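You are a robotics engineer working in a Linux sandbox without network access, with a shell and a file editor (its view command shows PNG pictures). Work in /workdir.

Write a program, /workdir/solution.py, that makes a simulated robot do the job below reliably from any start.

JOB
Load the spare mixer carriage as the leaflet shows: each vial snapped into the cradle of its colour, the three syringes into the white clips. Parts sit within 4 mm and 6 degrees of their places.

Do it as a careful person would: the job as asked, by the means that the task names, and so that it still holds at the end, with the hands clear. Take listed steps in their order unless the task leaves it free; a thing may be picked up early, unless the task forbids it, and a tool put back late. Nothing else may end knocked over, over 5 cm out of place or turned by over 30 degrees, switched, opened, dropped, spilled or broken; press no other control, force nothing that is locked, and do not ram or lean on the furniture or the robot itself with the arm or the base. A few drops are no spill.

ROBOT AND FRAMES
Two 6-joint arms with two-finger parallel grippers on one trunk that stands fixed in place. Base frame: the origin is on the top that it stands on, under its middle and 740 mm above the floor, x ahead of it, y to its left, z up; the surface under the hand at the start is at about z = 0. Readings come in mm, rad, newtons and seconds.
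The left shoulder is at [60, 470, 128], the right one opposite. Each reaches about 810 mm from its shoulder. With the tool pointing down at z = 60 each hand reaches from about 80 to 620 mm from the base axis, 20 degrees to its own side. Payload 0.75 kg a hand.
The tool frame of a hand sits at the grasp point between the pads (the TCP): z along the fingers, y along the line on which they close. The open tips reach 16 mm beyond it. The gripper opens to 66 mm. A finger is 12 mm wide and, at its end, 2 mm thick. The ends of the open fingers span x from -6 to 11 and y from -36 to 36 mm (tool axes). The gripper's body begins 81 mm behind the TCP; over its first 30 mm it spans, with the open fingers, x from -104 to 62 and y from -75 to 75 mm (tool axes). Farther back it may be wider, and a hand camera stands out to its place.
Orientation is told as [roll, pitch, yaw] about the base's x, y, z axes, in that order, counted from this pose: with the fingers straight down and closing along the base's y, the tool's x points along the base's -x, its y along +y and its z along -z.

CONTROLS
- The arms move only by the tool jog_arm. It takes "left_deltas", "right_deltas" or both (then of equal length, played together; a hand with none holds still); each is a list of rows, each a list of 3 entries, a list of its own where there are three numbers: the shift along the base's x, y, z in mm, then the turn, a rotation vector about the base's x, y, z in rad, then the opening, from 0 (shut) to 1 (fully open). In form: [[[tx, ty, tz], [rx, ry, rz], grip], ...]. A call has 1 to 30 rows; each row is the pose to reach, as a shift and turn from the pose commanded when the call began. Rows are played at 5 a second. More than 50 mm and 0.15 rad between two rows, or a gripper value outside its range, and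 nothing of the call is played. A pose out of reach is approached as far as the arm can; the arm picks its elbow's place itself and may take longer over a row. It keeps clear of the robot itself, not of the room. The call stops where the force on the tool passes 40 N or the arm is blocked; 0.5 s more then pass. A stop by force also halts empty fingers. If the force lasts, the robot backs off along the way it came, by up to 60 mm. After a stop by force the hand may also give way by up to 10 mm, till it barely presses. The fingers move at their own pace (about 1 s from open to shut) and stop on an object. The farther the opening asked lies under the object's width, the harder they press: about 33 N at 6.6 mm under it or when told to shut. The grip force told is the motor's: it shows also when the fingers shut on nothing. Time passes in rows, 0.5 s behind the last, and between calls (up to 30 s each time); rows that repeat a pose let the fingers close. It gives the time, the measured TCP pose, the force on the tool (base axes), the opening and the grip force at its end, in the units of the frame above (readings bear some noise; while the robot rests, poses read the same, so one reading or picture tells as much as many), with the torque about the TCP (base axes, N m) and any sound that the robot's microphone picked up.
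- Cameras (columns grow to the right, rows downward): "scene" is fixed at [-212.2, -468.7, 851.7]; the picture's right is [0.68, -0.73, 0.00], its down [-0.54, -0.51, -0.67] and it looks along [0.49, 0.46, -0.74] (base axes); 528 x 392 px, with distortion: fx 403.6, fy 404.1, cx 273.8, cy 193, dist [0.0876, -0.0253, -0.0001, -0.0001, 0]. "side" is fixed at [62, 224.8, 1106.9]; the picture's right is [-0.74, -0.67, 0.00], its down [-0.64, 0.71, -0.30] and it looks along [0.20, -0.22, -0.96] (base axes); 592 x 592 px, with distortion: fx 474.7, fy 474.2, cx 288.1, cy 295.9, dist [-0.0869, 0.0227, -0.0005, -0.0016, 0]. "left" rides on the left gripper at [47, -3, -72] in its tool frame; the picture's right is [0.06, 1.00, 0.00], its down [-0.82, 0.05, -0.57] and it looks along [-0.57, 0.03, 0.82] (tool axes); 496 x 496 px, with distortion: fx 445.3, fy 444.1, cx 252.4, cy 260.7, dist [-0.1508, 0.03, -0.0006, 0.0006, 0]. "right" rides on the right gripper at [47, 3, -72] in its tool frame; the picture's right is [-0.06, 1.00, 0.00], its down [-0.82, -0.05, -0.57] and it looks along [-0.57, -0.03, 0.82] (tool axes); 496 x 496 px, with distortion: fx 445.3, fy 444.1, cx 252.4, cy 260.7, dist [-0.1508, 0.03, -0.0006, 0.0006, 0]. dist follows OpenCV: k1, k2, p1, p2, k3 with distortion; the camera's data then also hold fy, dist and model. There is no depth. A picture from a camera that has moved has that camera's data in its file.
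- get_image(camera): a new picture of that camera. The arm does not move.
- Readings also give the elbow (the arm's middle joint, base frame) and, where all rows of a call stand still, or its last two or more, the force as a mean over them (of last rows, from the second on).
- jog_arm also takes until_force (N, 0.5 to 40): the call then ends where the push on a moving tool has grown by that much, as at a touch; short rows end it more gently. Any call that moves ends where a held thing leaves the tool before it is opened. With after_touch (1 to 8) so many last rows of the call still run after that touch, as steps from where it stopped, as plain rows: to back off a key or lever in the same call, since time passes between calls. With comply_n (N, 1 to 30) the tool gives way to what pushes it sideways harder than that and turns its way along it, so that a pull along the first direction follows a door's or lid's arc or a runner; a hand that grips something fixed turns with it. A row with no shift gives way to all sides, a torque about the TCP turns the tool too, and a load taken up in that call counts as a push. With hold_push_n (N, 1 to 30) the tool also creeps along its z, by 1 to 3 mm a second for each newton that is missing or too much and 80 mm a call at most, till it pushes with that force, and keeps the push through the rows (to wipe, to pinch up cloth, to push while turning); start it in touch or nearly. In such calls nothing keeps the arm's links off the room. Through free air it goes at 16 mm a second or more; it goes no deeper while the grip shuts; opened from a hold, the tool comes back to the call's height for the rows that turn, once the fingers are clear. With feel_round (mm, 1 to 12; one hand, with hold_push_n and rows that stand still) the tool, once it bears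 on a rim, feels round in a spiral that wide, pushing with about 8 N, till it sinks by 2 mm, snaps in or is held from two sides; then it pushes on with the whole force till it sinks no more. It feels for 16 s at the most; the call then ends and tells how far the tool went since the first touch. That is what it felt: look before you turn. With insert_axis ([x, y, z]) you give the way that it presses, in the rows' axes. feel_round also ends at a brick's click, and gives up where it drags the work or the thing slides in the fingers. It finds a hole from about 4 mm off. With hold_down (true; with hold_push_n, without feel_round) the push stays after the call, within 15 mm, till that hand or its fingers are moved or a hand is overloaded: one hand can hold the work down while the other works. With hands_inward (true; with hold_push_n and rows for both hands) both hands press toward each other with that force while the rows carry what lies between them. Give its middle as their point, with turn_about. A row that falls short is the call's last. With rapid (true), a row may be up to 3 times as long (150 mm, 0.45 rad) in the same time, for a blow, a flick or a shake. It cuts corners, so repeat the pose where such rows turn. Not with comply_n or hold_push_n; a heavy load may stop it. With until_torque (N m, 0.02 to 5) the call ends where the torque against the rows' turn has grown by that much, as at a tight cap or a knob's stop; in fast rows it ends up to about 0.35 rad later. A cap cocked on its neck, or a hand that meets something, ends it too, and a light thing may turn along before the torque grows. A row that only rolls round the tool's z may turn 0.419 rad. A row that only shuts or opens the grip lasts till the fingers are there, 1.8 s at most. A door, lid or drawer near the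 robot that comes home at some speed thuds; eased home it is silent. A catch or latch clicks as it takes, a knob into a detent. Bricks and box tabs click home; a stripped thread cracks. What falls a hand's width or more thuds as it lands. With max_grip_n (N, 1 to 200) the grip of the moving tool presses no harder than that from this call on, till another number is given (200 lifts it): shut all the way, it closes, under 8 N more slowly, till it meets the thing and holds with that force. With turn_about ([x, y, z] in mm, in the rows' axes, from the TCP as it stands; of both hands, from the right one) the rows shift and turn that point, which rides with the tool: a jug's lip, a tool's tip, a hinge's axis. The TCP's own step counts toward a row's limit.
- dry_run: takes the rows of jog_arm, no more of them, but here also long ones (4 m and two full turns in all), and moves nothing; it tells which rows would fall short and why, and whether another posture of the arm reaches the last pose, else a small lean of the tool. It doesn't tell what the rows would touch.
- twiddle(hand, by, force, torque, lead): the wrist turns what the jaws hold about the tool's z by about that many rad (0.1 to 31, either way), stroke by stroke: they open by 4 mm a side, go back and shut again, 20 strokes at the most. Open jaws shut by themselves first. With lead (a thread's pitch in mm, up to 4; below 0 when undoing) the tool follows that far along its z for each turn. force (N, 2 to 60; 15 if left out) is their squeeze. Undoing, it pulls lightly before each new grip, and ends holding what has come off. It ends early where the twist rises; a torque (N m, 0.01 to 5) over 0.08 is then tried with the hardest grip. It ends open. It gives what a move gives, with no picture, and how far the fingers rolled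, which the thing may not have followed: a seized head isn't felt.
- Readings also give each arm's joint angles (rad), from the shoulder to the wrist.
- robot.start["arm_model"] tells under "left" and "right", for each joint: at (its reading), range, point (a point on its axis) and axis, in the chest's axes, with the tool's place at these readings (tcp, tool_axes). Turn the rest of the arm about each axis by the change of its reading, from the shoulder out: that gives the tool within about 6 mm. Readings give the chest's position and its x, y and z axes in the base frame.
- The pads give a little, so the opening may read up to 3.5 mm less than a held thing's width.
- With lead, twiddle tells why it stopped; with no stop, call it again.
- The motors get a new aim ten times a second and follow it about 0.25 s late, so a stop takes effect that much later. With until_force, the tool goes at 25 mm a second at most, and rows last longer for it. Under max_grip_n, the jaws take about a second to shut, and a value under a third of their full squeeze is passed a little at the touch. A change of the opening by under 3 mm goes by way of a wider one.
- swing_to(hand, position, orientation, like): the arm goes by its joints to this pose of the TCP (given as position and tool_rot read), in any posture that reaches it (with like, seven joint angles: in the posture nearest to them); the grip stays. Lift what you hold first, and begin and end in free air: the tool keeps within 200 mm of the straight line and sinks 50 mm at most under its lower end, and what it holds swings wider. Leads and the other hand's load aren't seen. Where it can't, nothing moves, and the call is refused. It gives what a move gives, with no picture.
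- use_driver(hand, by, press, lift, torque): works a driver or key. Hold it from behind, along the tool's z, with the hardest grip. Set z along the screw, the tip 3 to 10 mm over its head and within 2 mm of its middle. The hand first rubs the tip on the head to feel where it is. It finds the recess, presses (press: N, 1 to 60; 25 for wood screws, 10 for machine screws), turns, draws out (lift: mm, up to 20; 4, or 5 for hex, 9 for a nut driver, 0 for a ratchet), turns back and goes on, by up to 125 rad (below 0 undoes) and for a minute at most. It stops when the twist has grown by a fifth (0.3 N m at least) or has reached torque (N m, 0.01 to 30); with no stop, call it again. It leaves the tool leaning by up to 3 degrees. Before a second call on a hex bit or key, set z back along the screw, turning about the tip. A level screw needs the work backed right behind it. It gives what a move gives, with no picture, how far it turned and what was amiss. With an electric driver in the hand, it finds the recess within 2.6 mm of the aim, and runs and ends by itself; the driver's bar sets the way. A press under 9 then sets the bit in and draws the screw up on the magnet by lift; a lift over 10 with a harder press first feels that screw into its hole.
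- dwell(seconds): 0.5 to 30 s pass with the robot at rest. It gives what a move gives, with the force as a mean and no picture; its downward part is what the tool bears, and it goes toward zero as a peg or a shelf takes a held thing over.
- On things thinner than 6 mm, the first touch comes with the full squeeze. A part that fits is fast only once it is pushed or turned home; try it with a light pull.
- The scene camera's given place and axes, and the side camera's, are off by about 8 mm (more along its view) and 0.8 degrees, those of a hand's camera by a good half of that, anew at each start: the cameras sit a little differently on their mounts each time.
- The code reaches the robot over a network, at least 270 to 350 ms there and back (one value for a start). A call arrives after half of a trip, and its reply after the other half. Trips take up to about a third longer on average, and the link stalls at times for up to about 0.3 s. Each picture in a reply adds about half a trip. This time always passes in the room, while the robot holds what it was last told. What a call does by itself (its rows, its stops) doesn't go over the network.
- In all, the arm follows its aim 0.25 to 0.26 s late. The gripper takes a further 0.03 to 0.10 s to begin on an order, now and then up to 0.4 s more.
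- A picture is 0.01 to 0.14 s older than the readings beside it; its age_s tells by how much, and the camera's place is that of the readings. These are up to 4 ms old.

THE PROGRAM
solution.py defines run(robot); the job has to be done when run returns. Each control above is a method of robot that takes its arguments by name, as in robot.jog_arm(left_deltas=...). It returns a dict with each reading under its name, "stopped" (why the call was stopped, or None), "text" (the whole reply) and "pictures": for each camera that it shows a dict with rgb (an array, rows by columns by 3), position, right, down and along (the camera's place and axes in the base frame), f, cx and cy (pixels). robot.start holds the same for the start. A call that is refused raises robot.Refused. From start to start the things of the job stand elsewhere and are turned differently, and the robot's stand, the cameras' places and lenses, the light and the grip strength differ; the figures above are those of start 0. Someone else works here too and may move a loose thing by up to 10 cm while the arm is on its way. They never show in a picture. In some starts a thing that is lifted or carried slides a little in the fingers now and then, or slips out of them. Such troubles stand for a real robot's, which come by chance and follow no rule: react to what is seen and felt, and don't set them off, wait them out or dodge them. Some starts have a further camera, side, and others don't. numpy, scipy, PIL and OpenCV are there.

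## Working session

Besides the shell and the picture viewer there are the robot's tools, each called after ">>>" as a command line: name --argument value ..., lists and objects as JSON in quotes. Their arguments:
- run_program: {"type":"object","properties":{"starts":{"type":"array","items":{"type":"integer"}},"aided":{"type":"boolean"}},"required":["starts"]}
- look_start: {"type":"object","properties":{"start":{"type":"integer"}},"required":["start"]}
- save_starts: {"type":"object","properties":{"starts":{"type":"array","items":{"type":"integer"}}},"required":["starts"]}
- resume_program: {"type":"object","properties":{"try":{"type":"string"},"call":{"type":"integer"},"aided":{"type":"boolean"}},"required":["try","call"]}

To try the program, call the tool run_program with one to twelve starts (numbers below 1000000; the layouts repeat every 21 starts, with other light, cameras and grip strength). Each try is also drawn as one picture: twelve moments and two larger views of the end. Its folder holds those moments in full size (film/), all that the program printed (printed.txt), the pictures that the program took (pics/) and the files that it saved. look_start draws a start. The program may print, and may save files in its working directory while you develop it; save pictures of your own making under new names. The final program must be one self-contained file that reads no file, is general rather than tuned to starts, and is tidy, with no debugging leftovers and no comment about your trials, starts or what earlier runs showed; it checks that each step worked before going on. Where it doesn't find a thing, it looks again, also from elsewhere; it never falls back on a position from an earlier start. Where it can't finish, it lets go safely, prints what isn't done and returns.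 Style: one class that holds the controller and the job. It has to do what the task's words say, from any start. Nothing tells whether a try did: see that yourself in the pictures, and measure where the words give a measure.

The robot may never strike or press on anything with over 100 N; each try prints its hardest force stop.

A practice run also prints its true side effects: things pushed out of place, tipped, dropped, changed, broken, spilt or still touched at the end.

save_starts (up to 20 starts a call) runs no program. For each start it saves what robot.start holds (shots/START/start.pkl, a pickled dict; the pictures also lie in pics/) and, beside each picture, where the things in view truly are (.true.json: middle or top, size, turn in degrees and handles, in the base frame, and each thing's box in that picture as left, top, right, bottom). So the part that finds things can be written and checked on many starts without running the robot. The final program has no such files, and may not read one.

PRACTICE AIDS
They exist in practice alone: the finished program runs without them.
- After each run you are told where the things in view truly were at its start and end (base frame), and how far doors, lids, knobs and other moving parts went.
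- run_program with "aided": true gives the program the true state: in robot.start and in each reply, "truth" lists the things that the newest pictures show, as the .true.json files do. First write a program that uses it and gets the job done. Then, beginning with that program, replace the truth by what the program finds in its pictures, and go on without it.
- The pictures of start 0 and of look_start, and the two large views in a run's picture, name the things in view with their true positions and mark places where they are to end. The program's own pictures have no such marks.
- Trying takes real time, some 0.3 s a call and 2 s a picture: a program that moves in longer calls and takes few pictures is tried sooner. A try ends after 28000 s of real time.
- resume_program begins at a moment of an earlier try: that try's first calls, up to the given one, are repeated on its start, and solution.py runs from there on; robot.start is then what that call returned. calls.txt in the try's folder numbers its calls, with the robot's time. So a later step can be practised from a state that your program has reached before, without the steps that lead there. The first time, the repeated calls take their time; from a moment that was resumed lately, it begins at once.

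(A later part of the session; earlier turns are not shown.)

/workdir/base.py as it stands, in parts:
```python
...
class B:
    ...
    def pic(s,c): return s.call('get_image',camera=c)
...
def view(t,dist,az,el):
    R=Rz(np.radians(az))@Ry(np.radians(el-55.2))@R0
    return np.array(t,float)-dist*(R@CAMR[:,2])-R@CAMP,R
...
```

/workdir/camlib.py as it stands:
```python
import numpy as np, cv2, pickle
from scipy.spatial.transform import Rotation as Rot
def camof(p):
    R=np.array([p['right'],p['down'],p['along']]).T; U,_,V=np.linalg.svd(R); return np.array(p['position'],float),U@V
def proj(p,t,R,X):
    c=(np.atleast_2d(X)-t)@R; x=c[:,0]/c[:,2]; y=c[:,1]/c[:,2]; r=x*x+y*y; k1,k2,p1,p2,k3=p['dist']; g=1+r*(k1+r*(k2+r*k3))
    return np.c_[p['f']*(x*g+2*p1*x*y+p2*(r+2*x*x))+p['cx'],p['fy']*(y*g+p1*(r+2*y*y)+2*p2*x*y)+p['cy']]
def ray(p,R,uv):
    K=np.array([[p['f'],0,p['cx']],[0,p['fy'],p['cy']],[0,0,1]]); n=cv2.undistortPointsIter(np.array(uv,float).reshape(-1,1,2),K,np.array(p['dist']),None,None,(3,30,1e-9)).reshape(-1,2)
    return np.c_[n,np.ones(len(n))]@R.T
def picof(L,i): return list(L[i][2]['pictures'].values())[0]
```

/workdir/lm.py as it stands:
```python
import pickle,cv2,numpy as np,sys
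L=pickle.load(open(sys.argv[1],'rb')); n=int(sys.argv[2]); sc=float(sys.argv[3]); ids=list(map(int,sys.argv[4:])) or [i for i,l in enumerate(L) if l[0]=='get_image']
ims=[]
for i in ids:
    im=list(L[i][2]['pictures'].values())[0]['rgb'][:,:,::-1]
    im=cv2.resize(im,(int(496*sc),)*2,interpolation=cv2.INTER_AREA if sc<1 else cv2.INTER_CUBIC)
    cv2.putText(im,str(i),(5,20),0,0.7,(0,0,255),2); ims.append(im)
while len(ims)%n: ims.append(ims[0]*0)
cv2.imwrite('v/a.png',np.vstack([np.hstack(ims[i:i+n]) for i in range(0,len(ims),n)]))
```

View /workdir/v/a.png

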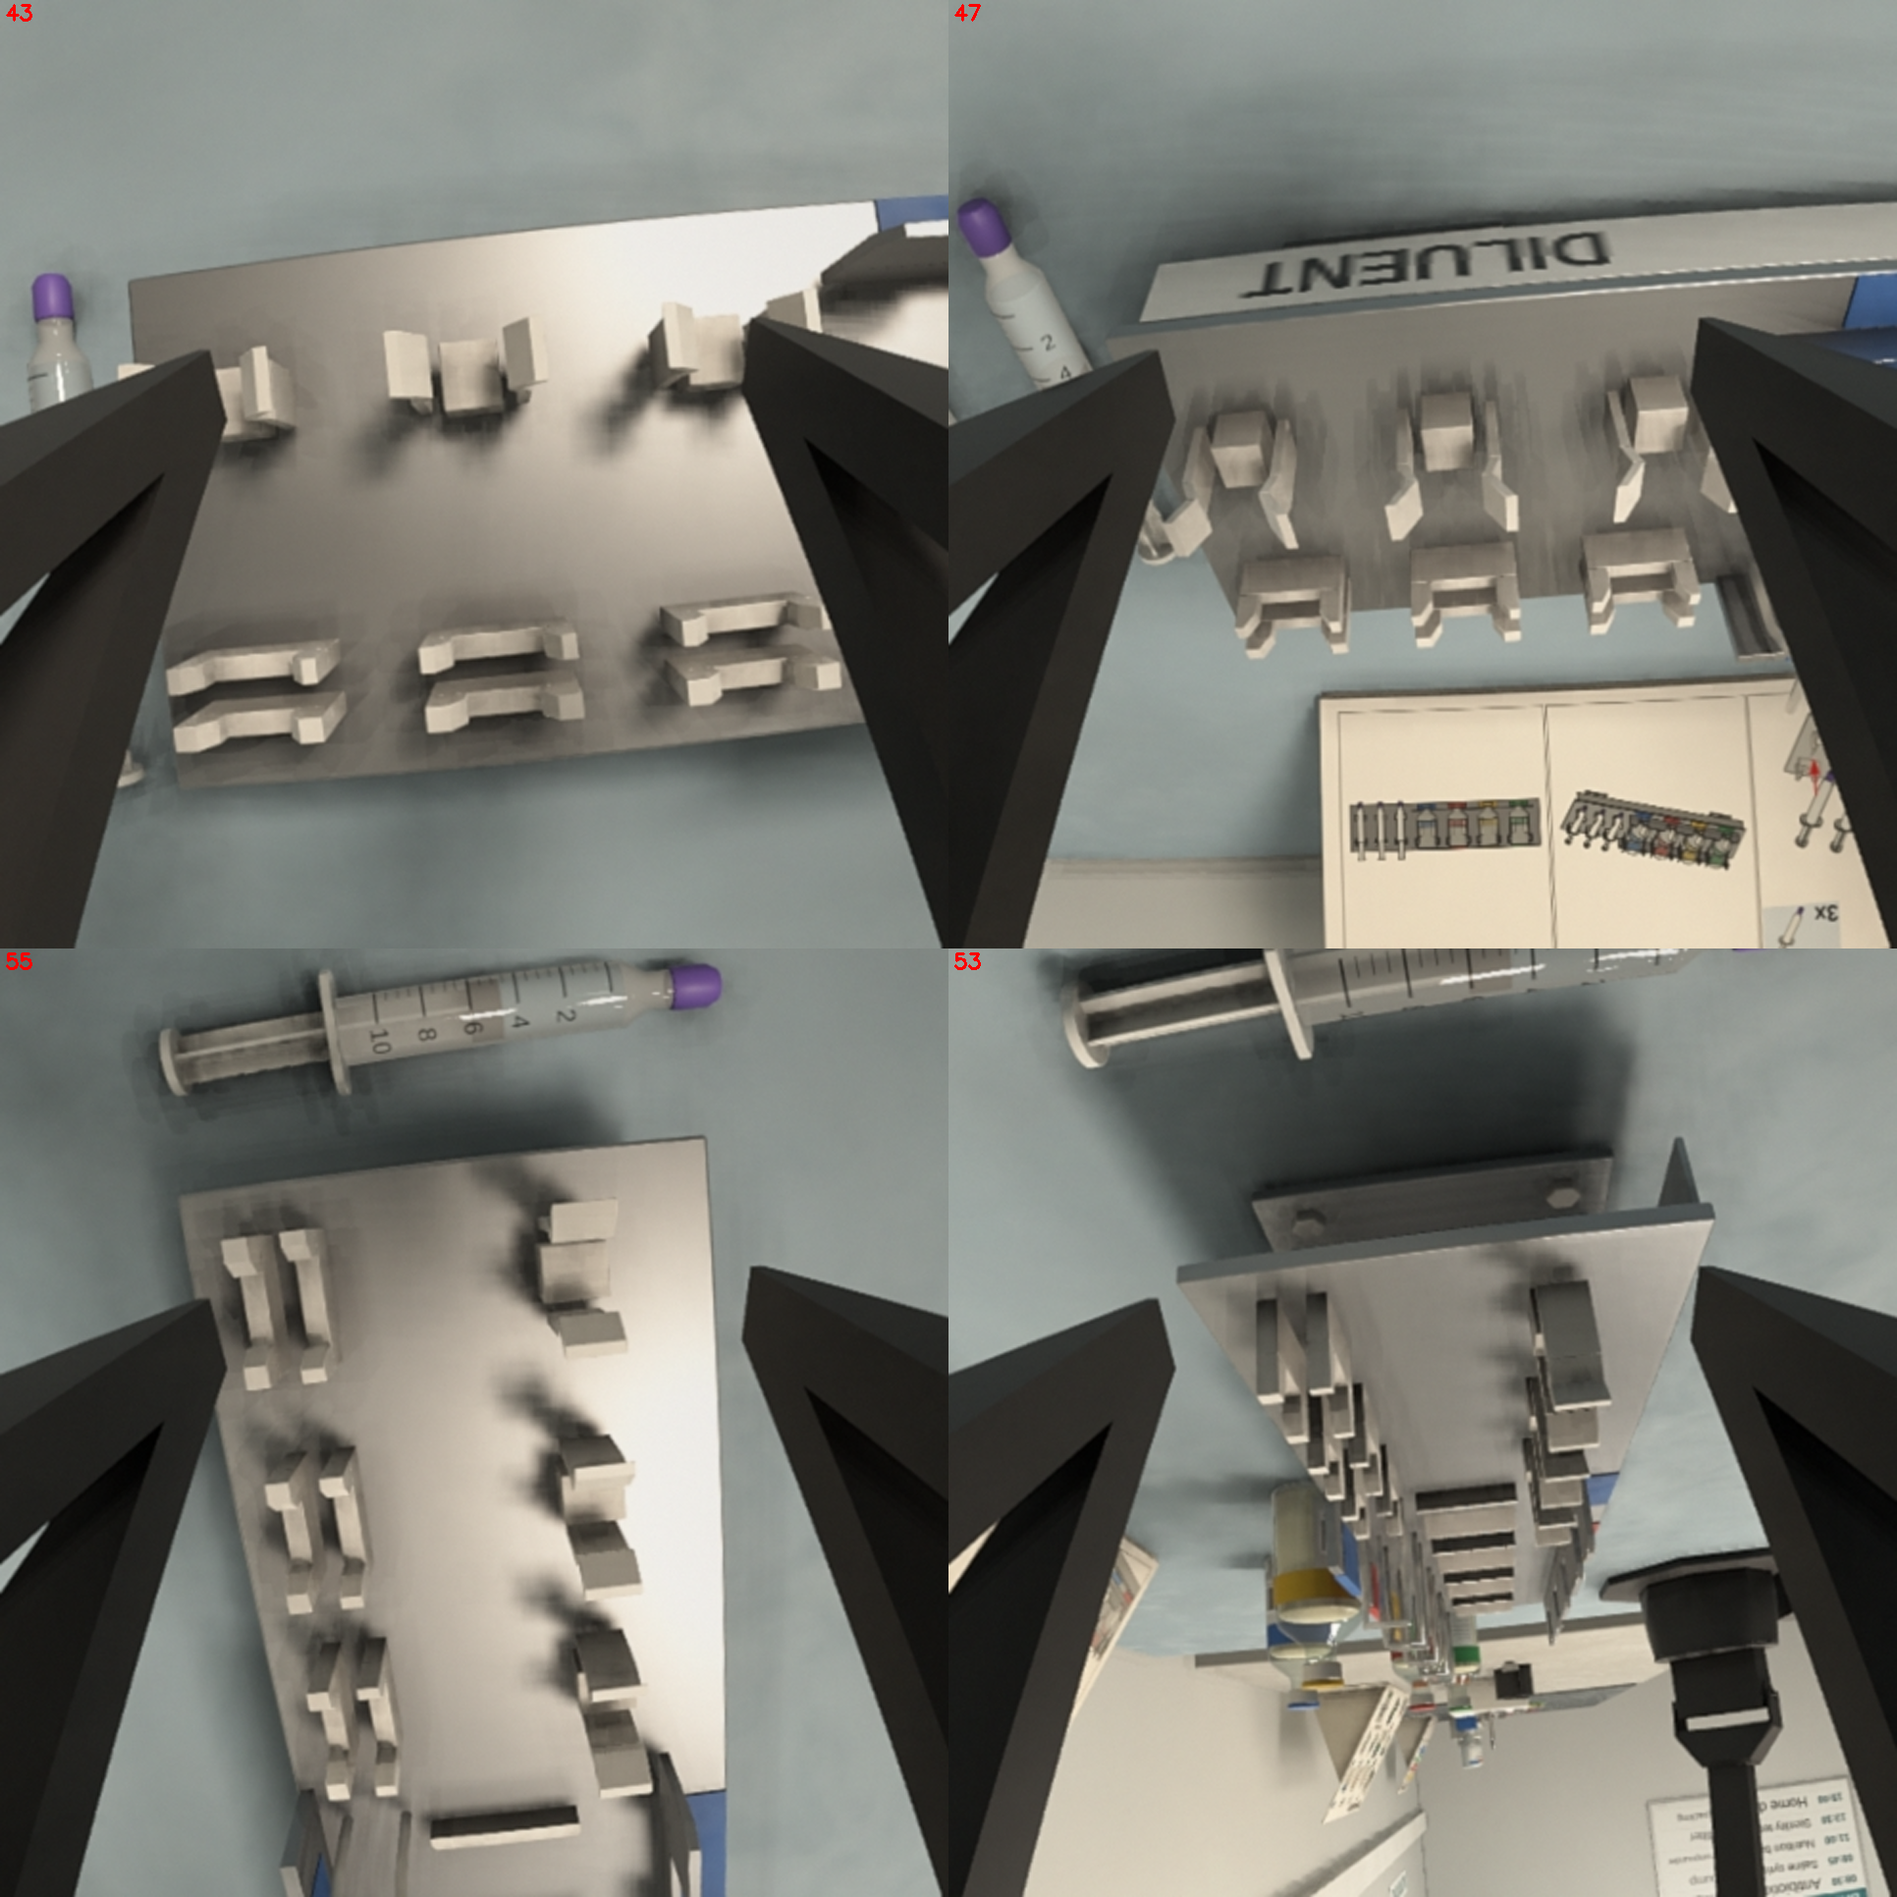

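```bash
cd /workdir; cat > ba1.py <<'E'
from camlib import *
from scipy.optimize import least_squares
L=pickle.load(open('survey0.pkl','rb'))
P=dict(x0=-95,x1=20,yR=-420,zp=53,lx=-82,px0=-69,px1=-57,pw=6,pz=63,jx0=-68,jx1=-58,jy=13,jz=83,a0=-3,a1=1,b0=7,b1=11,fw=14,fz=75,fi=8,fl=63)
F=dict(A=-297,B=-347,C=-397)
O={43:[("x0,yR,zp",131,286),("x1,yR,zp",183,802),("x0,-253,zp",891,205),("px0,B-pw,pz",447,349),("px0,B+pw,pz",506,345),("px1,B-pw,pz",450,421),("px1,B+pw,pz",512,417),("jx0,B-jy,jz",391,337),("jx1,B-jy,jz",395,405),("jx0,B+jy,jz",551,322),("jx1,B+jy,jz",557,390),("a0,B-fw,fz",427,659),("a1,B-fw,fz",429,686),("a0,B+fw,fz",587,643),("a1,B+fw,fz",589,669),("a0,B-fi,fl",462,647),("a0,B+fi,fl",553,639),("a1,B-fi,fl",463,672),("a1,B+fi,fl",555,663),("b0,B-fw,fz",433,720),("b1,B-fw,fz",435,746),("b0,B+fw,fz",593,705),("b1,B+fw,fz",595,730),("b0,B+fi,fl",555,696),("b1,B+fi,fl",557,721),("a0,C-fw,fz",169,683),("a1,C-fw,fz",173,709),("b0,C-fw,fz",177,742),("b1,C-fw,fz",181,767),("a0,C+fw,fz",322,671),("a1,C+fw,fz",324,696),("b0,C+fw,fz",329,730),("b1,C+fw,fz",331,756),("a0,A-fw,fz",694,631),("a1,A-fw,fz",697,657),("b0,A-fw,fz",700,692),("b1,A-fw,fz",702,719),("b0,A+fw,fz",855,674),("b1,A+fw,fz",857,699)],
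47:[("x0,yR,zp",1127,346),("x0,-253,zp",1892,280),("lx,-253,zp",1879,334),("px0,B-pw,pz",1447,437),("px0,B+pw,pz",1501,434),("px1,B-pw,pz",1450,477),("px1,B+pw,pz",1499,474),("px0,B-pw,zp",1448,403),("px0,B+pw,zp",1497,400),("jx0,B-jy,jz",1411,515),("jx1,B-jy,jz",1417,549),("jx0,B+jy,jz",1546,505),("jx1,B+jy,jz",1545,540),("a0,B-fw,zp",1437,560),("a0,B+fw,zp",1540,553),("a0,B-fw,fz",1438,619),("a0,B+fw,fz",1548,612),("b1,B-fw,fz",1444,659),("b1,B+fw,fz",1549,651),("px0,A-pw,pz",1664,418),("px0,A+pw,pz",1719,415),("px1,A-pw,pz",1660,459),("px1,A+pw,pz",1712,456),("px0,C-pw,pz",1234,455),("px0,C+pw,pz",1285,452),("px1,C+pw,pz",1290,491),("px1,C-pw,pz",1243,495)],
55:[("x0,yR,zp",718,1160),("x1,yR,zp",183,1220),("x0,-253,zp",738,1823),("px1,C-pw,pz",550,1270),("px0,C-pw,pz",616,1263),("px1,C+pw,pz",556,1326),("px0,C+pw,pz",621,1319),("jx1,C+jy,jz",574,1383),("jx0,C+jy,jz",639,1376),("jx1,C-jy,jz",562,1227),("jx0,C-jy,jz",628,1220),("jx1,B+jy,jz",594,1628),("jx0,B+jy,jz",654,1622),("jx1,A+jy,jz",611,1831),("jx0,A+jy,jz",663,1825),("a0,C+fw,fz",334,1406),("a1,C+fw,fz",309,1409),("b0,C+fw,fz",275,1413),("b1,C+fw,fz",251,1416),("a0,C-fw,fz",310,1252),("a1,C-fw,fz",285,1255),("b0,C-fw,fz",251,1259),("b1,C-fw,fz",226,1262),("a0,B+fw,fz",371,1637),("a1,B+fw,fz",349,1639),("b0,B+fw,fz",318,1641),("b1,B+fw,fz",296,1644),("a0,A+fw,fz",405,1828),("a1,A+fw,fz",385,1830),("b0,A+fw,fz",357,1831),("b1,A+fw,fz",338,1833)],
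53:[("x0,yR,zp",1747,1240),("x1,yR,zp",1199,1306),("a0,C-fw,fz",1358,1410),("a1,C-fw,fz",1333,1413),("b0,C-fw,fz",1306,1418),("b1,C-fw,fz",1280,1420),("a0,C-fw,zp",1351,1316),("a1,C-fw,zp",1330,1318),("b0,C-fw,zp",1301,1323),("b1,C-fw,zp",1280,1325),("jx0,C-jy,jz",1640,1423),("jx1,C-jy,jz",1580,1430),("x0,-253,zp",1648,1499)]}
ks=list(P); org=np.array([316,183,0.])
def res(v):
    d=dict(zip(ks,v),**F); r=[[(d['zp']-53)*10,(d['x0']+95.4)*10]]
    for n,(i,obs) in enumerate(O.items()):
        p=picof(L,i); t,R=camof(p); e=v[len(ks)+6*n:][:6]
        X=np.array([eval(o[0],{},d) for o in obs])+org; uv=(np.array([o[1:] for o in obs])%966+.5)/1.9476-.5
        r+= [(proj(p,t+e[:3],Rot.from_rotvec(e[3:]).as_matrix()@R,X)-uv).ravel(), e[:3]/30]
    return np.concatenate(r)
s=least_squares(res,np.r_[list(P.values()),np.zeros(24)],loss='soft_l1')
print({k:round(float(v),1) for k,v in zip(ks,s.x)},np.std(s.fun))
for n,i in enumerate(O):
    e=s.x[len(ks)+6*n:][:6]; print(i,e[:3].round(1),np.degrees(e[3:]).round(1))
    if i==55:
        p=picof(L,i); t,R=camof(p); t=t+e[:3]; R=Rot.from_rotvec(e[3:]).as_matrix()@R
        uv=(np.array([(170,1049),(184,1115),(734,1003),(328,988),(348,1114),(337,988),(357,1112),(684,984),(687,1028),(637,985),(612,979),(617,1042),(400,1008),(408,1075)])%966+.5)/1.9476-.5
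        d=ray(p,R,uv); print((t+d*((8.5-t[2])/d[:,2])[:,None]).round(1))
E
python3 ba1.py; python3 - <<'E'
import pickle,cv2,numpy as np
L=pickle.load(open('/workdir/survey0.pkl','rb'))
def g(i,x,y,w,h,s,gam=1):
    im=list(L[i][2]['pictures'].values())[0]['rgb'][y:y+h,x:x+w,::-1]
    return (255*(cv2.resize(im,None,fx=s,fy=s,interpolation=cv2.INTER_CUBIC)/255)**gam).astype('u1')
cv2.imwrite('/workdir/v/a.png',np.hstack([g(36,160,110,140,300,2.5),g(94,80,120,310,300,2.5,.6),g(83,120,120,300,300,2.5,.6)]))
E
```

```text
{'x0': -95.4, 'x1': 20.2, 'yR': -422.4, 'zp': 53.0, 'lx': -80.8, 'px0': -69.7, 'px1': -56.0, 'pw': 6.0, 'pz': 64.4, 'jx0': -68.7, 'jx1': -56.7, 'jy': 14.1, 'jz': 86.2, 'a0': -10.5, 'a1': -5.6, 'b0': 1.0, 'b1': 5.9, 'fw': 15.0, 'fz': 76.1, 'fi': 8.9, 'fl': 65.3} 0.7096771099913115
43 [ 2.7  0.  11.8] [ 0.2  1.4 -2.5]
47 [-5.3  0.7  9.8] [ 0.7  1.8 -2.7]
55 [-2.6 -1.9  8.9] [ 0.5  1.1 -2.5]
[[ 346.5 -285.8    8.5]
 [ 345.4 -268.6    8.5]
 [ 200.4 -281.4    8.5]
 [ 303.8 -295.     8.5]
 [ 302.7 -263.     8.5]
 [ 301.5 -294.7    8.5]
 [ 300.4 -263.2    8.5]
 [ 213.2 -287.1    8.5]
 [ 213.4 -275.9    8.5]
 [ 225.5 -287.7    8.5]
 [ 231.7 -289.6    8.5]
 [ 231.9 -273.7    8.5]
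 [ 286.2 -287.7    8.5]
 [ 286.2 -270.9    8.5]]
53 [-1.5 -6.7  8.9] [ 1.   1.7 -2.6]
```

View /workdir/v/a.png

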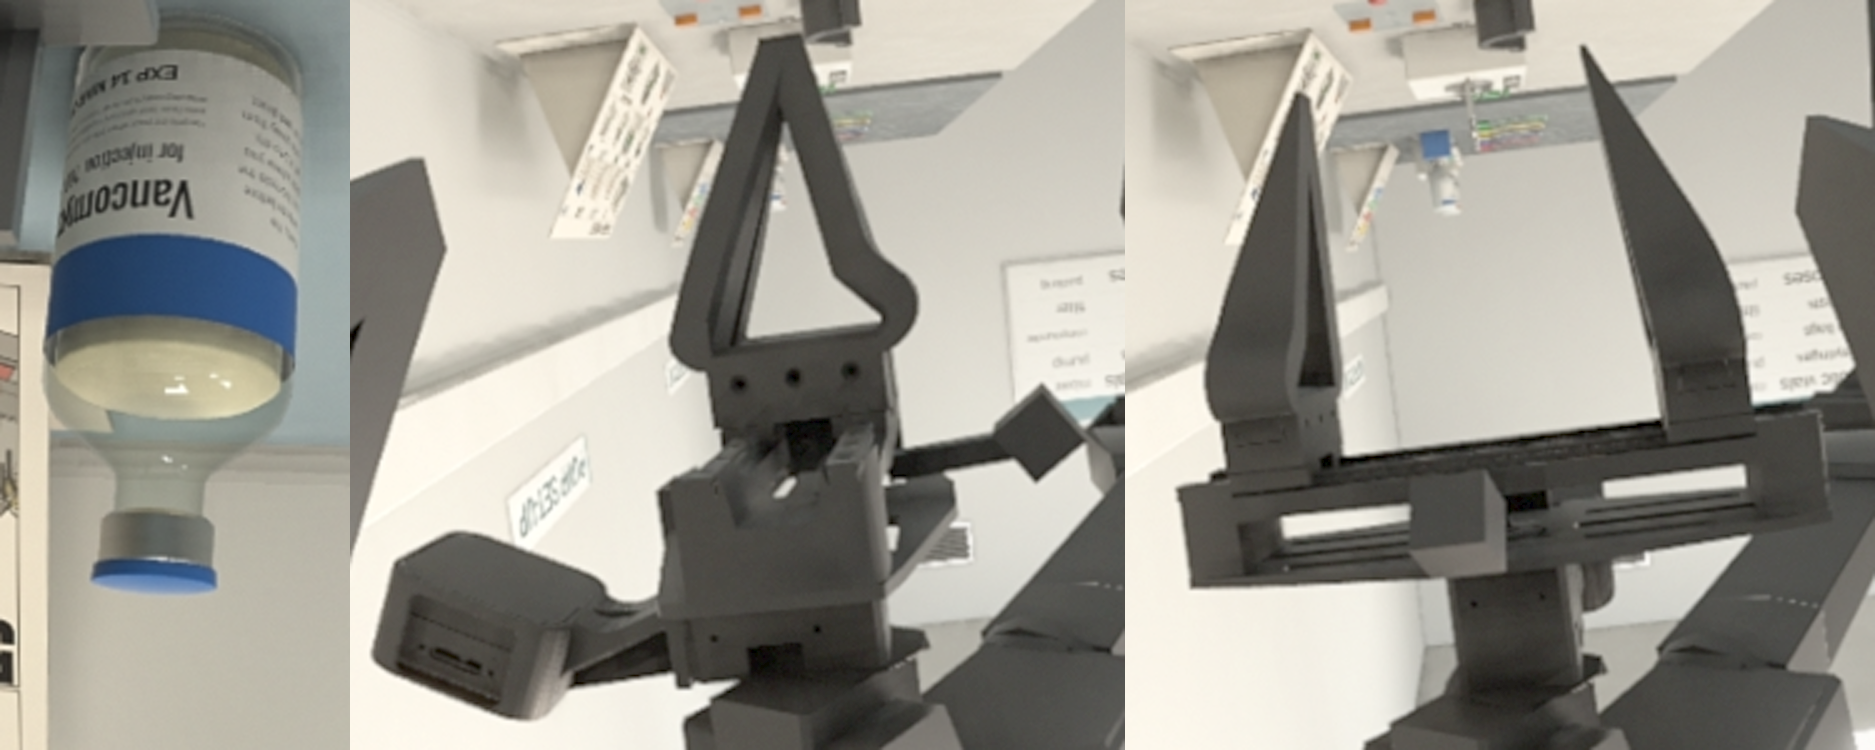

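```bash
cd /workdir
cat > vis.py <<'E'
import numpy as np, cv2
from types import SimpleNamespace as Bag
from scipy.spatial.transform import Rotation

COLOURS = ("green", "yellow", "red", "blue")
HUES = {"green": (135, 35), "yellow": (45, 15), "red": (0, 17), "blue": (217, 18), "purple": (270, 24)}
CRADLE_Y = {c: -77.0 * i for i, c in enumerate(COLOURS)}
CLIP_Y = (-297.0, -347.0, -397.0)
PLATE_Z = 53.0

def rot(v):
    return cv2.Rodrigues(np.asarray(v, float))[0]

def rotvec(R):
    return Rotation.from_matrix(R).as_rotvec()

def frame(p=(0, 0, 0), R=None):
    T = np.eye(4)
    T[:3, 3] = p
    if R is not None:
        T[:3, :3] = R
    return T

def inv(T):
    return frame(-T[:3, :3].T @ T[:3, 3], T[:3, :3].T)

def apply(T, X):
    return np.asarray(X, float) @ T[:3, :3].T + T[:3, 3]

def step(v):
    return frame(v[:3], rot(v[3:]))

def unstep(T):
    return np.r_[T[:3, 3], rotvec(T[:3, :3])]

def unit(v):
    v = np.asarray(v, float)
    return v / (np.linalg.norm(v, axis=-1, keepdims=True) + 1e-12)

def project(view, X):
    z = np.maximum(X[..., 2], 1.0)
    x, y = X[..., 0] / z, X[..., 1] / z
    r = np.minimum(x * x + y * y, 1.2)
    k1, k2, p1, p2, k3 = view.dist
    g = 1 + r * (k1 + r * (k2 + r * k3))
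    return np.stack([x * g + 2 * p1 * x * y + p2 * (r + 2 * x * x), y * g + p1 * (r + 2 * y * y) + 2 * p2 * x * y], -1) * view.f + view.c

def rays(view, uv):
    K = np.array([[view.f[0], 0, view.c[0]], [0, view.f[1], view.c[1]], [0, 0, 1]])
    n = cv2.undistortPoints(np.asarray(uv, float).reshape(-1, 1, 2), K, view.dist).reshape(-1, 2)
    return np.c_[n, np.ones(len(n))]

def sample(image, uv):
    uv = np.asarray(uv, np.float32)
    flat = uv.reshape(len(uv), -1, 2)
    out = cv2.remap(image, flat, None, cv2.INTER_LINEAR, borderMode=cv2.BORDER_REPLICATE)
    return out.reshape(uv.shape[:-1] + image.shape[2:])

def make_view(pic, gain=(1, 1, 1)):
    rgb = cv2.GaussianBlur(np.asarray(pic["rgb"], np.float32), (0, 0), 0.7) * np.float32(gain)
    hue, sat, val = cv2.split(cv2.cvtColor(rgb, cv2.COLOR_RGB2HSV))
    paint = {}
    for name, (mid, half) in HUES.items():
        off = np.abs((hue - mid + 180) % 360 - 180)
        low = {"yellow": .5, "blue": .42, "red": .42, "green": .3, "purple": .28}[name]
        paint[name] = np.clip((half - off) / 5 + .5, 0, 1) * np.clip((sat - low) / .12 + .5, 0, 1) * np.clip((sat * val - 10) / 8, 0, 1)
    return Bag(rgb=rgb, paint=paint, f=np.array([pic["f"], pic.get("fy", pic["f"])]), c=np.array([pic["cx"], pic["cy"]]),
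               dist=np.array(pic.get("dist", np.zeros(5)), float), size=np.array(rgb.shape[1::-1]), free=np.ones(rgb.shape[:2], np.float32))

def carriage_model():
    lines, boxes, spots = [], [], []
    def loop(points, colour="", closed=True):
        points = np.array(points, float)
        for a, b in zip(points, np.roll(points, -1, 0) if closed else points[1:]):
            lines.append((a, b, colour))
    def rect(x0, x1, y0, y1, z, colour=""):
        loop([(x0, y0, z), (x1, y0, z), (x1, y1, z), (x0, y1, z)], colour)
    loop([(20, -268, 53), (20, -422.4, 53), (-95.4, -422.4, 53), (-95.4, 50.8, 53), (20, 50.8, 53)], closed=False)
    boxes.append((15.6, -266, 53, 19.7, 35, 82))
    boxes.append((-79.7, -267, 53, -77.5, 36, 64.4))
    for y0, y1 in ((12.4, 36), (-64.6, -12.4), (-141.6, -89.4), (-218.6, -166.4), (-267, -243.4)):
        boxes.append((-79.7, y0, 53, -77.5, y1, 86))
    for colour, y in CRADLE_Y.items():
        rect(-95.4, -81.4, y - 22, y + 22, 53.1, colour)
        loop([(15.6, y - 22, 60), (15.6, y + 22, 60), (15.6, y + 22, 82), (19.7, y + 22, 82), (19.7, y - 22, 82), (15.6, y - 22, 82)], colour)
        loop([(19.7, y + 22, 82), (19.7, y + 22, 60), (19.7, y - 22, 60), (19.7, y - 22, 82)], colour, False)
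        loop([(15.6, y + 22, 82), (15.6, y - 22, 82)], colour, False)
        spots += [((x, y + d, z), colour) for x, z in ((-91, 53), (-86, 53), (17.6, 82)) for d in (-16, -6, 6, 16)]
        for s in (-1, 1):
            loop([(-54, y + s * 12.4, 53), (-14.6, y + s * 12.4, 53), (-14.6, y + s * 22.7, 60), (-54, y + s * 22.7, 60)])
    for y in CLIP_Y:
        rect(-69.7, -56, y - 6, y + 6, 64.4)
        boxes.append((-69.7, y - 6, 53, -56, y + 6, 64.4))
        for s in (-1, 1):
            loop([(-68.7, y + s * 7, 78), (-68.7, y + s * 14.1, 86.2), (-56.7, y + s * 14.1, 86.2), (-56.7, y + s * 7, 78)], closed=False)
            boxes.append((-68.7, y + s * 10 - 2, 53, -56.7, y + s * 10 + 2, 82))
        for x0, x1 in ((-10.5, -5.6), (1, 5.9)):
            boxes.append((x0, y - 15, 53, x1, y + 15, 65))
            for s in (-1, 1):
                boxes.append((x0, y + s * 12.2 - 2.8, 53, x1, y + s * 12.2 + 2.8, 76))
                loop([(x0, y + s * 11.5, 76), (x0, y + s * 15, 76), (x1, y + s * 15, 76), (x1, y + s * 11.5, 76)], closed=False)
            for x in (x0, x1):
                loop([(x, y - 8.9, 65), (x, y + 8.9, 65)], closed=False)
    P, D, C, I = [], [], [], []
    for k, (a, b, colour) in enumerate(lines):
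        length = np.linalg.norm(b - a)
        n = max(1, int(length / (2.5 if length < 60 else 5)))
        P += [a + (b - a) * (i + 1) / (n + 1) for i in range(n)]
        D += [(b - a) / length] * n
        C += [colour] * n
        I += [k] * n
    return Bag(points=np.array(P), along=np.array(D), colour=np.array(C), boxes=np.array(boxes, float), line=np.array(I), lines=lines,
               spots=np.array([s[0] for s in spots], float), spot_colour=np.array([s[1] for s in spots]))

def behind_boxes(eye, points, boxes):
    d = eye - points
    d = np.where(np.abs(d) < 1e-6, 1e-6, d)[:, None]
    a, b = (boxes[:, :3] + .3 - points[:, None]) / d, (boxes[:, 3:] - .3 - points[:, None]) / d
    return (np.maximum(np.minimum(a, b).max(2), 0) < np.maximum(a, b).min(2)).any(1)

CARRIAGE = carriage_model()

def carriage_edges(eye):
    keep = ~behind_boxes(eye, CARRIAGE.points, CARRIAGE.boxes)
    return CARRIAGE.points[keep], CARRIAGE.along[keep], CARRIAGE.colour[keep]

def visible_edges(view, T, edges):
    P, D, C = edges(inv(T)[:3, 3])
    X = apply(T, P)
    uv = project(view, X)
    t = project(view, apply(T, P + .5 * D)) - uv
    keep = (X[:, 2] > 20) & (uv > 4).all(1) & (uv < view.size - 5).all(1)
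    keep &= np.linalg.norm(t, axis=1) * X[:, 2] > .12 * view.f[0]
    if keep.any():
        keep[keep] = sample(view.free, uv[keep]) > .99
    t = unit(t[keep])
    return P[keep], C[keep], uv[keep], np.c_[-t[:, 1], t[:, 0]]

def edge_offsets(view, uv, normal, colour, reach):
    s = np.arange(-reach - 3, reach + 3.01, .5)
    line = uv[:, None] + s[:, None] * normal[:, None]
    side = np.c_[normal[:, 1], -normal[:, 0]][:, None]
    profile = sum(sample(view.rgb, line + k * side) for k in (-1.2, 0, 1.2)) / 3
    slope = np.linalg.norm(profile[:, 2:] - profile[:, :-2], axis=2) / (profile[:, 1:-1].mean(2) + 60) * 100
    before, here, after = slope[:, 3:-5], slope[:, 4:-4], slope[:, 5:-3]
    s = s[5:-5]
    merit = ((here >= before) & (here > after)) * np.clip((here - 1.5) / (here + 4), 0, 1)
    for name in set(colour) - {""}:
        rows = colour == name
        paint = sample(view.paint[name], line[rows])
        merit[rows] *= 1.6 * np.abs(paint[:, 10:] - paint[:, :-10])
    best = (merit * np.exp(-.5 * (s / (.7 * reach)) ** 2)).argmax(1)
    i = np.arange(len(uv))
    a, b, c = before[i, best], here[i, best], after[i, best]
    return s[best] + .5 * np.clip(.5 * (a - c) / np.minimum(a - 2 * b + c, -1e-6), -.5, .5), merit[i, best]

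def edge_jacobian(view, T, P, normal):
    uv = project(view, apply(T, P))
    g = np.stack([((project(view, apply(T, P + .01 * e)) - uv) * normal).sum(1) / .01 for e in np.eye(3)], 1)
    return np.c_[g, np.cross(P, g)]

def refine(view, T, edges, prior, cov, reaches=(7, 5, 4, 3, 2, 2)):
    info = np.linalg.inv(cov)
    for reach in reaches:
        P, C, uv, normal = visible_edges(view, T, edges)
        if len(P) < 12:
            return None
        offset, merit = edge_offsets(view, uv, normal, C, reach)
        J = edge_jacobian(view, T, P, normal)
        away = unstep(inv(prior) @ T)
        d = np.zeros(6)
        for scale in (1.0, .6, .4):
            w = merit / (1 + ((offset - J @ d) / (scale * reach)) ** 2) ** 2
            H = J.T @ (J * w[:, None])
            d = np.linalg.solve(H + info, J.T @ (w * offset) - info @ away)
        T = T @ step(d)
    left = offset - J @ d
    support = (merit * np.exp(-.5 * (left / .7) ** 2)).sum()
    away = unstep(inv(prior) @ T)
    return Bag(T=T, H=H, g=J.T @ (w * left), support=support, share=support / len(P), count=len(P), surprise=away @ info @ away, P=P, left=left, merit=merit, normal=normal, J=J)

def shift_scores(view, uv, normal, colour, radius):
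    if not hasattr(view, "ridges"):
        view.ridges = {}
    pad = radius // 2 + 1
    bins = np.round(np.arctan2(normal[:, 1], normal[:, 0]) / np.pi * 8).astype(int) % 8
    total = np.zeros((2 * pad + 1,) * 2, np.float32)
    for (u, v), b, name in zip(np.round(uv / 2 - .25).astype(int) + 100, bins, colour):
        if name not in view.ridges:
            view.ridges[name] = ridge_maps(view, name)
        patch = view.ridges[name][b][v - pad:v + pad + 1, u - pad:u + pad + 1]
        if patch.shape == total.shape:
            total += patch
    return total

def ridge_maps(view, name):
    grey = np.log(view.rgb.mean(2) + 60) * 173 if not name else cv2.GaussianBlur(view.paint[name], (0, 0), .8) * 40
    gx, gy = cv2.Sobel(grey, cv2.CV_32F, 1, 0) / 8, cv2.Sobel(grey, cv2.CV_32F, 0, 1) / 8
    size, angle = np.hypot(gx, gy), np.arctan2(gy, gx)
    size = np.clip((size - 1.5) / (size + 4), 0, 1) * (size > .7 * cv2.dilate(size, np.ones((3, 3)))) * view.free * (2 if name else 1)
    maps = []
    for b in range(8):
        m = cv2.dilate(size * np.cos(angle - b * np.pi / 8) ** 8, np.ones((3, 3)))
        m = cv2.GaussianBlur(cv2.resize(m, None, fx=.5, fy=.5, interpolation=cv2.INTER_AREA), (0, 0), 1.0)
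        maps.append(np.pad(m, 100))
    return maps

def locate(view, prior, cov, edges, radius, roll=0.0, tries=3):
    P, C, uv, normal = visible_edges(view, prior, edges)
    if len(P) < 12:
        return None
    axis = unit(apply(prior, P.mean(0)))
    middle = project(view, axis * 100)
    spread = np.linalg.norm(uv - middle, axis=1).mean()
    n = int(np.ceil(roll * spread / 3))
    found = []
    for angle in np.linspace(-roll, roll, 2 * n + 1):
        T = frame(R=rot(axis * angle)) @ prior
        P, C, uv, normal = visible_edges(view, T, edges)
        score = shift_scores(view, uv, normal, C, radius)
        for v, u in np.argwhere((score == cv2.dilate(score, np.ones((5, 5)))) & (score > .7 * score.max())):
            found.append((score[v, u], 2.0 * (np.array([u, v]) - len(score) // 2), T))
    starts, shifts = [prior], []
    for _, shift, T in sorted(found, key=lambda f: -f[0]):
        if len(shifts) < tries and all(np.linalg.norm(shift - s) > 5 for s in shifts):
            shifts.append(shift)
            starts.append(frame(R=rot(np.cross(axis, unit(rays(view, middle + shift)[0])))) @ T)
    fits = [f for f in (refine(view, T, edges, prior, cov) for T in starts) if f]
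    return max(fits, key=lambda f: f.support - f.surprise, default=None)
E
cat > t1.py <<'E'
from vis import *
from camlib import camof,picof
import pickle,time
L=pickle.load(open('survey0.pkl','rb'))
def fingermask(ids):
    m=np.max([picof(L,i)['rgb'].mean(2) for i in ids],0)
    return cv2.erode((m>110).astype(np.float32),np.ones((9,9)))
ids={'left':list(range(3,30,2))+[85,87,89,91],'right':list(range(39,66,2))}
out={};ims=[]
for h in ids:
    free=fingermask(ids[h][:14])
    for i in ids[h]:
        p=picof(L,i); v=make_view(p); v.free=free.copy(); t,R=camof(p); Tc=frame(t,R)
        if i>80: v.free[160:]=0
        prior=inv(Tc)@frame([316,183,0]); t0=time.time()
        f=locate(v,prior,np.diag([50,50,50,.2,.2,.2])**2,carriage_edges,60,.1)
        Tt=frame([316,183,0])@inv(f.T)
        print(h,i,f.count,round(f.share,2),(Tt[:3,3]-t).round(1),np.degrees(rotvec(Tt[:3,:3]@R.T)).round(2),round(time.time()-t0,2))
        out[i]=(h,f)
        im=p['rgb'][:,:,::-1].copy()
        for uv,l,m in zip(project(v,apply(f.T,f.P)),f.left,f.merit): im[int(round(uv[1])),int(round(uv[0]))]=(0,255,0) if abs(l)<1 and m>.2 else (0,0,255)
        ims.append(im)
pickle.dump(out,open('fits0.pkl','wb'))
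cv2.imwrite('v/a.png',np.vstack([np.hstack([ims[k] for k in r]) for r in ([0,3,11],[19,20,29])]))
E
python3 t1.py
```

```text
left 3 506 0.63 [-5.9 -8.6 -8.7] [ 4.99 -2.81  4.74] 0.81
left 5 410 0.52 [-5.8 -7.  -6. ] [ 5.64 -2.64  3.58] 0.68
left 7 318 0.44 [-3.2 -6.6 -5.3] [ 5.94 -1.93  2.96] 0.56
left 9 399 0.56 [ 4.6 -3.6 -4.3] [ 2.49 -1.43  4.26] 0.68
left 11 395 0.57 [ 8.3 -4.9 -1.3] [ 0.15 -1.72  4.42] 0.65
left 13 573 0.49 [ 2.6 -5.4 -4. ] [ 1.34 -1.37  4.43] 0.79
left 15 727 0.5 [-2.  -2.6 -1.5] [2.46 0.41 4.15] 0.81
left 17 845 0.47 [-4.8 -4.7 -1.9] [2.21 3.36 3.01] 0.75
left 19 498 0.59 [-5.2 -1.  -0.9] [ 1.82 -4.26  4.44] 0.65
left 21 451 0.56 [-2.1  2.1 -2.1] [ 2.18 -0.7   4.78] 0.73
left 23 310 0.56 [ 0.2  3.8 -2.3] [ 2.46 -0.82  4.74] 0.5
left 25 354 0.55 [-3.3  3.3  1.3] [-0.54 -3.03  4.41] 0.5
left 27 744 0.59 [-9.2 -1.7 -1. ] [ 1.85 -4.83  4.99] 0.76
left 29 684 0.55 [-0.3 -5.5 -3.4] [ 3.33 -2.62  4.61] 0.77
left 85 206 0.68 [ 4.4  3.4 -2.5] [ 1.79 -1.7   5.5 ] 0.47
left 87 206 0.68 [ 4.3  3.6 -2.4] [ 1.76 -1.71  5.44] 0.46
left 89 206 0.68 [ 5.   2.9 -2.6] [ 1.89 -1.57  5.5 ] 0.46
left 91 207 0.68 [ 4.5  3.2 -2.6] [ 1.82 -1.67  5.48] 0.47
right 39 456 0.54 [ 1.6 -0.7 11.4] [ 0.33  1.57 -1.66] 0.49
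right 41 349 0.57 [ 4.6  1.4 11.8] [-0.11  1.97 -2.27] 0.38
right 43 280 0.53 [ 5.1 -0.7 10.9] [ 0.48  2.16 -2.35] 0.39
right 45 272 0.41 [-3.1  0.3  5.9] [ 0.8   0.45 -2.63] 0.39
right 47 281 0.41 [-4.1  1.9  4.8] [ 0.51  0.98 -3.13] 0.38
right 49 423 0.34 [-2.1 -0.6  3.1] [ 1.44  1.07 -2.01] 0.62
right 51 862 0.38 [-3.  -4.4  7.1] [ 1.2   1.52 -2.65] 0.74
right 53 762 0.35 [-2.8 -4.2  6.4] [ 1.37  1.32 -2.62] 0.67
right 55 354 0.31 [-4.6 -8.  -0.1] [ 2.41 -0.05 -2.  ] 0.39
right 57 387 0.37 [ 2.  -4.5  0.1] [ 1.56  2.89 -2.87] 0.59
right 59 305 0.45 [ 2.6 -5.4  6.1] [ 1.05  1.63 -2.44] 0.39
right 61 330 0.49 [ 3.2 -5.7  5.1] [ 1.28  2.54 -2.48] 0.39
right 63 722 0.5 [-1.5 -3.   7.5] [ 0.75  1.38 -2.12] 0.61
right 65 583 0.48 [-2.3 -2.7  9.1] [ 0.76  1.15 -1.85] 0.6
```

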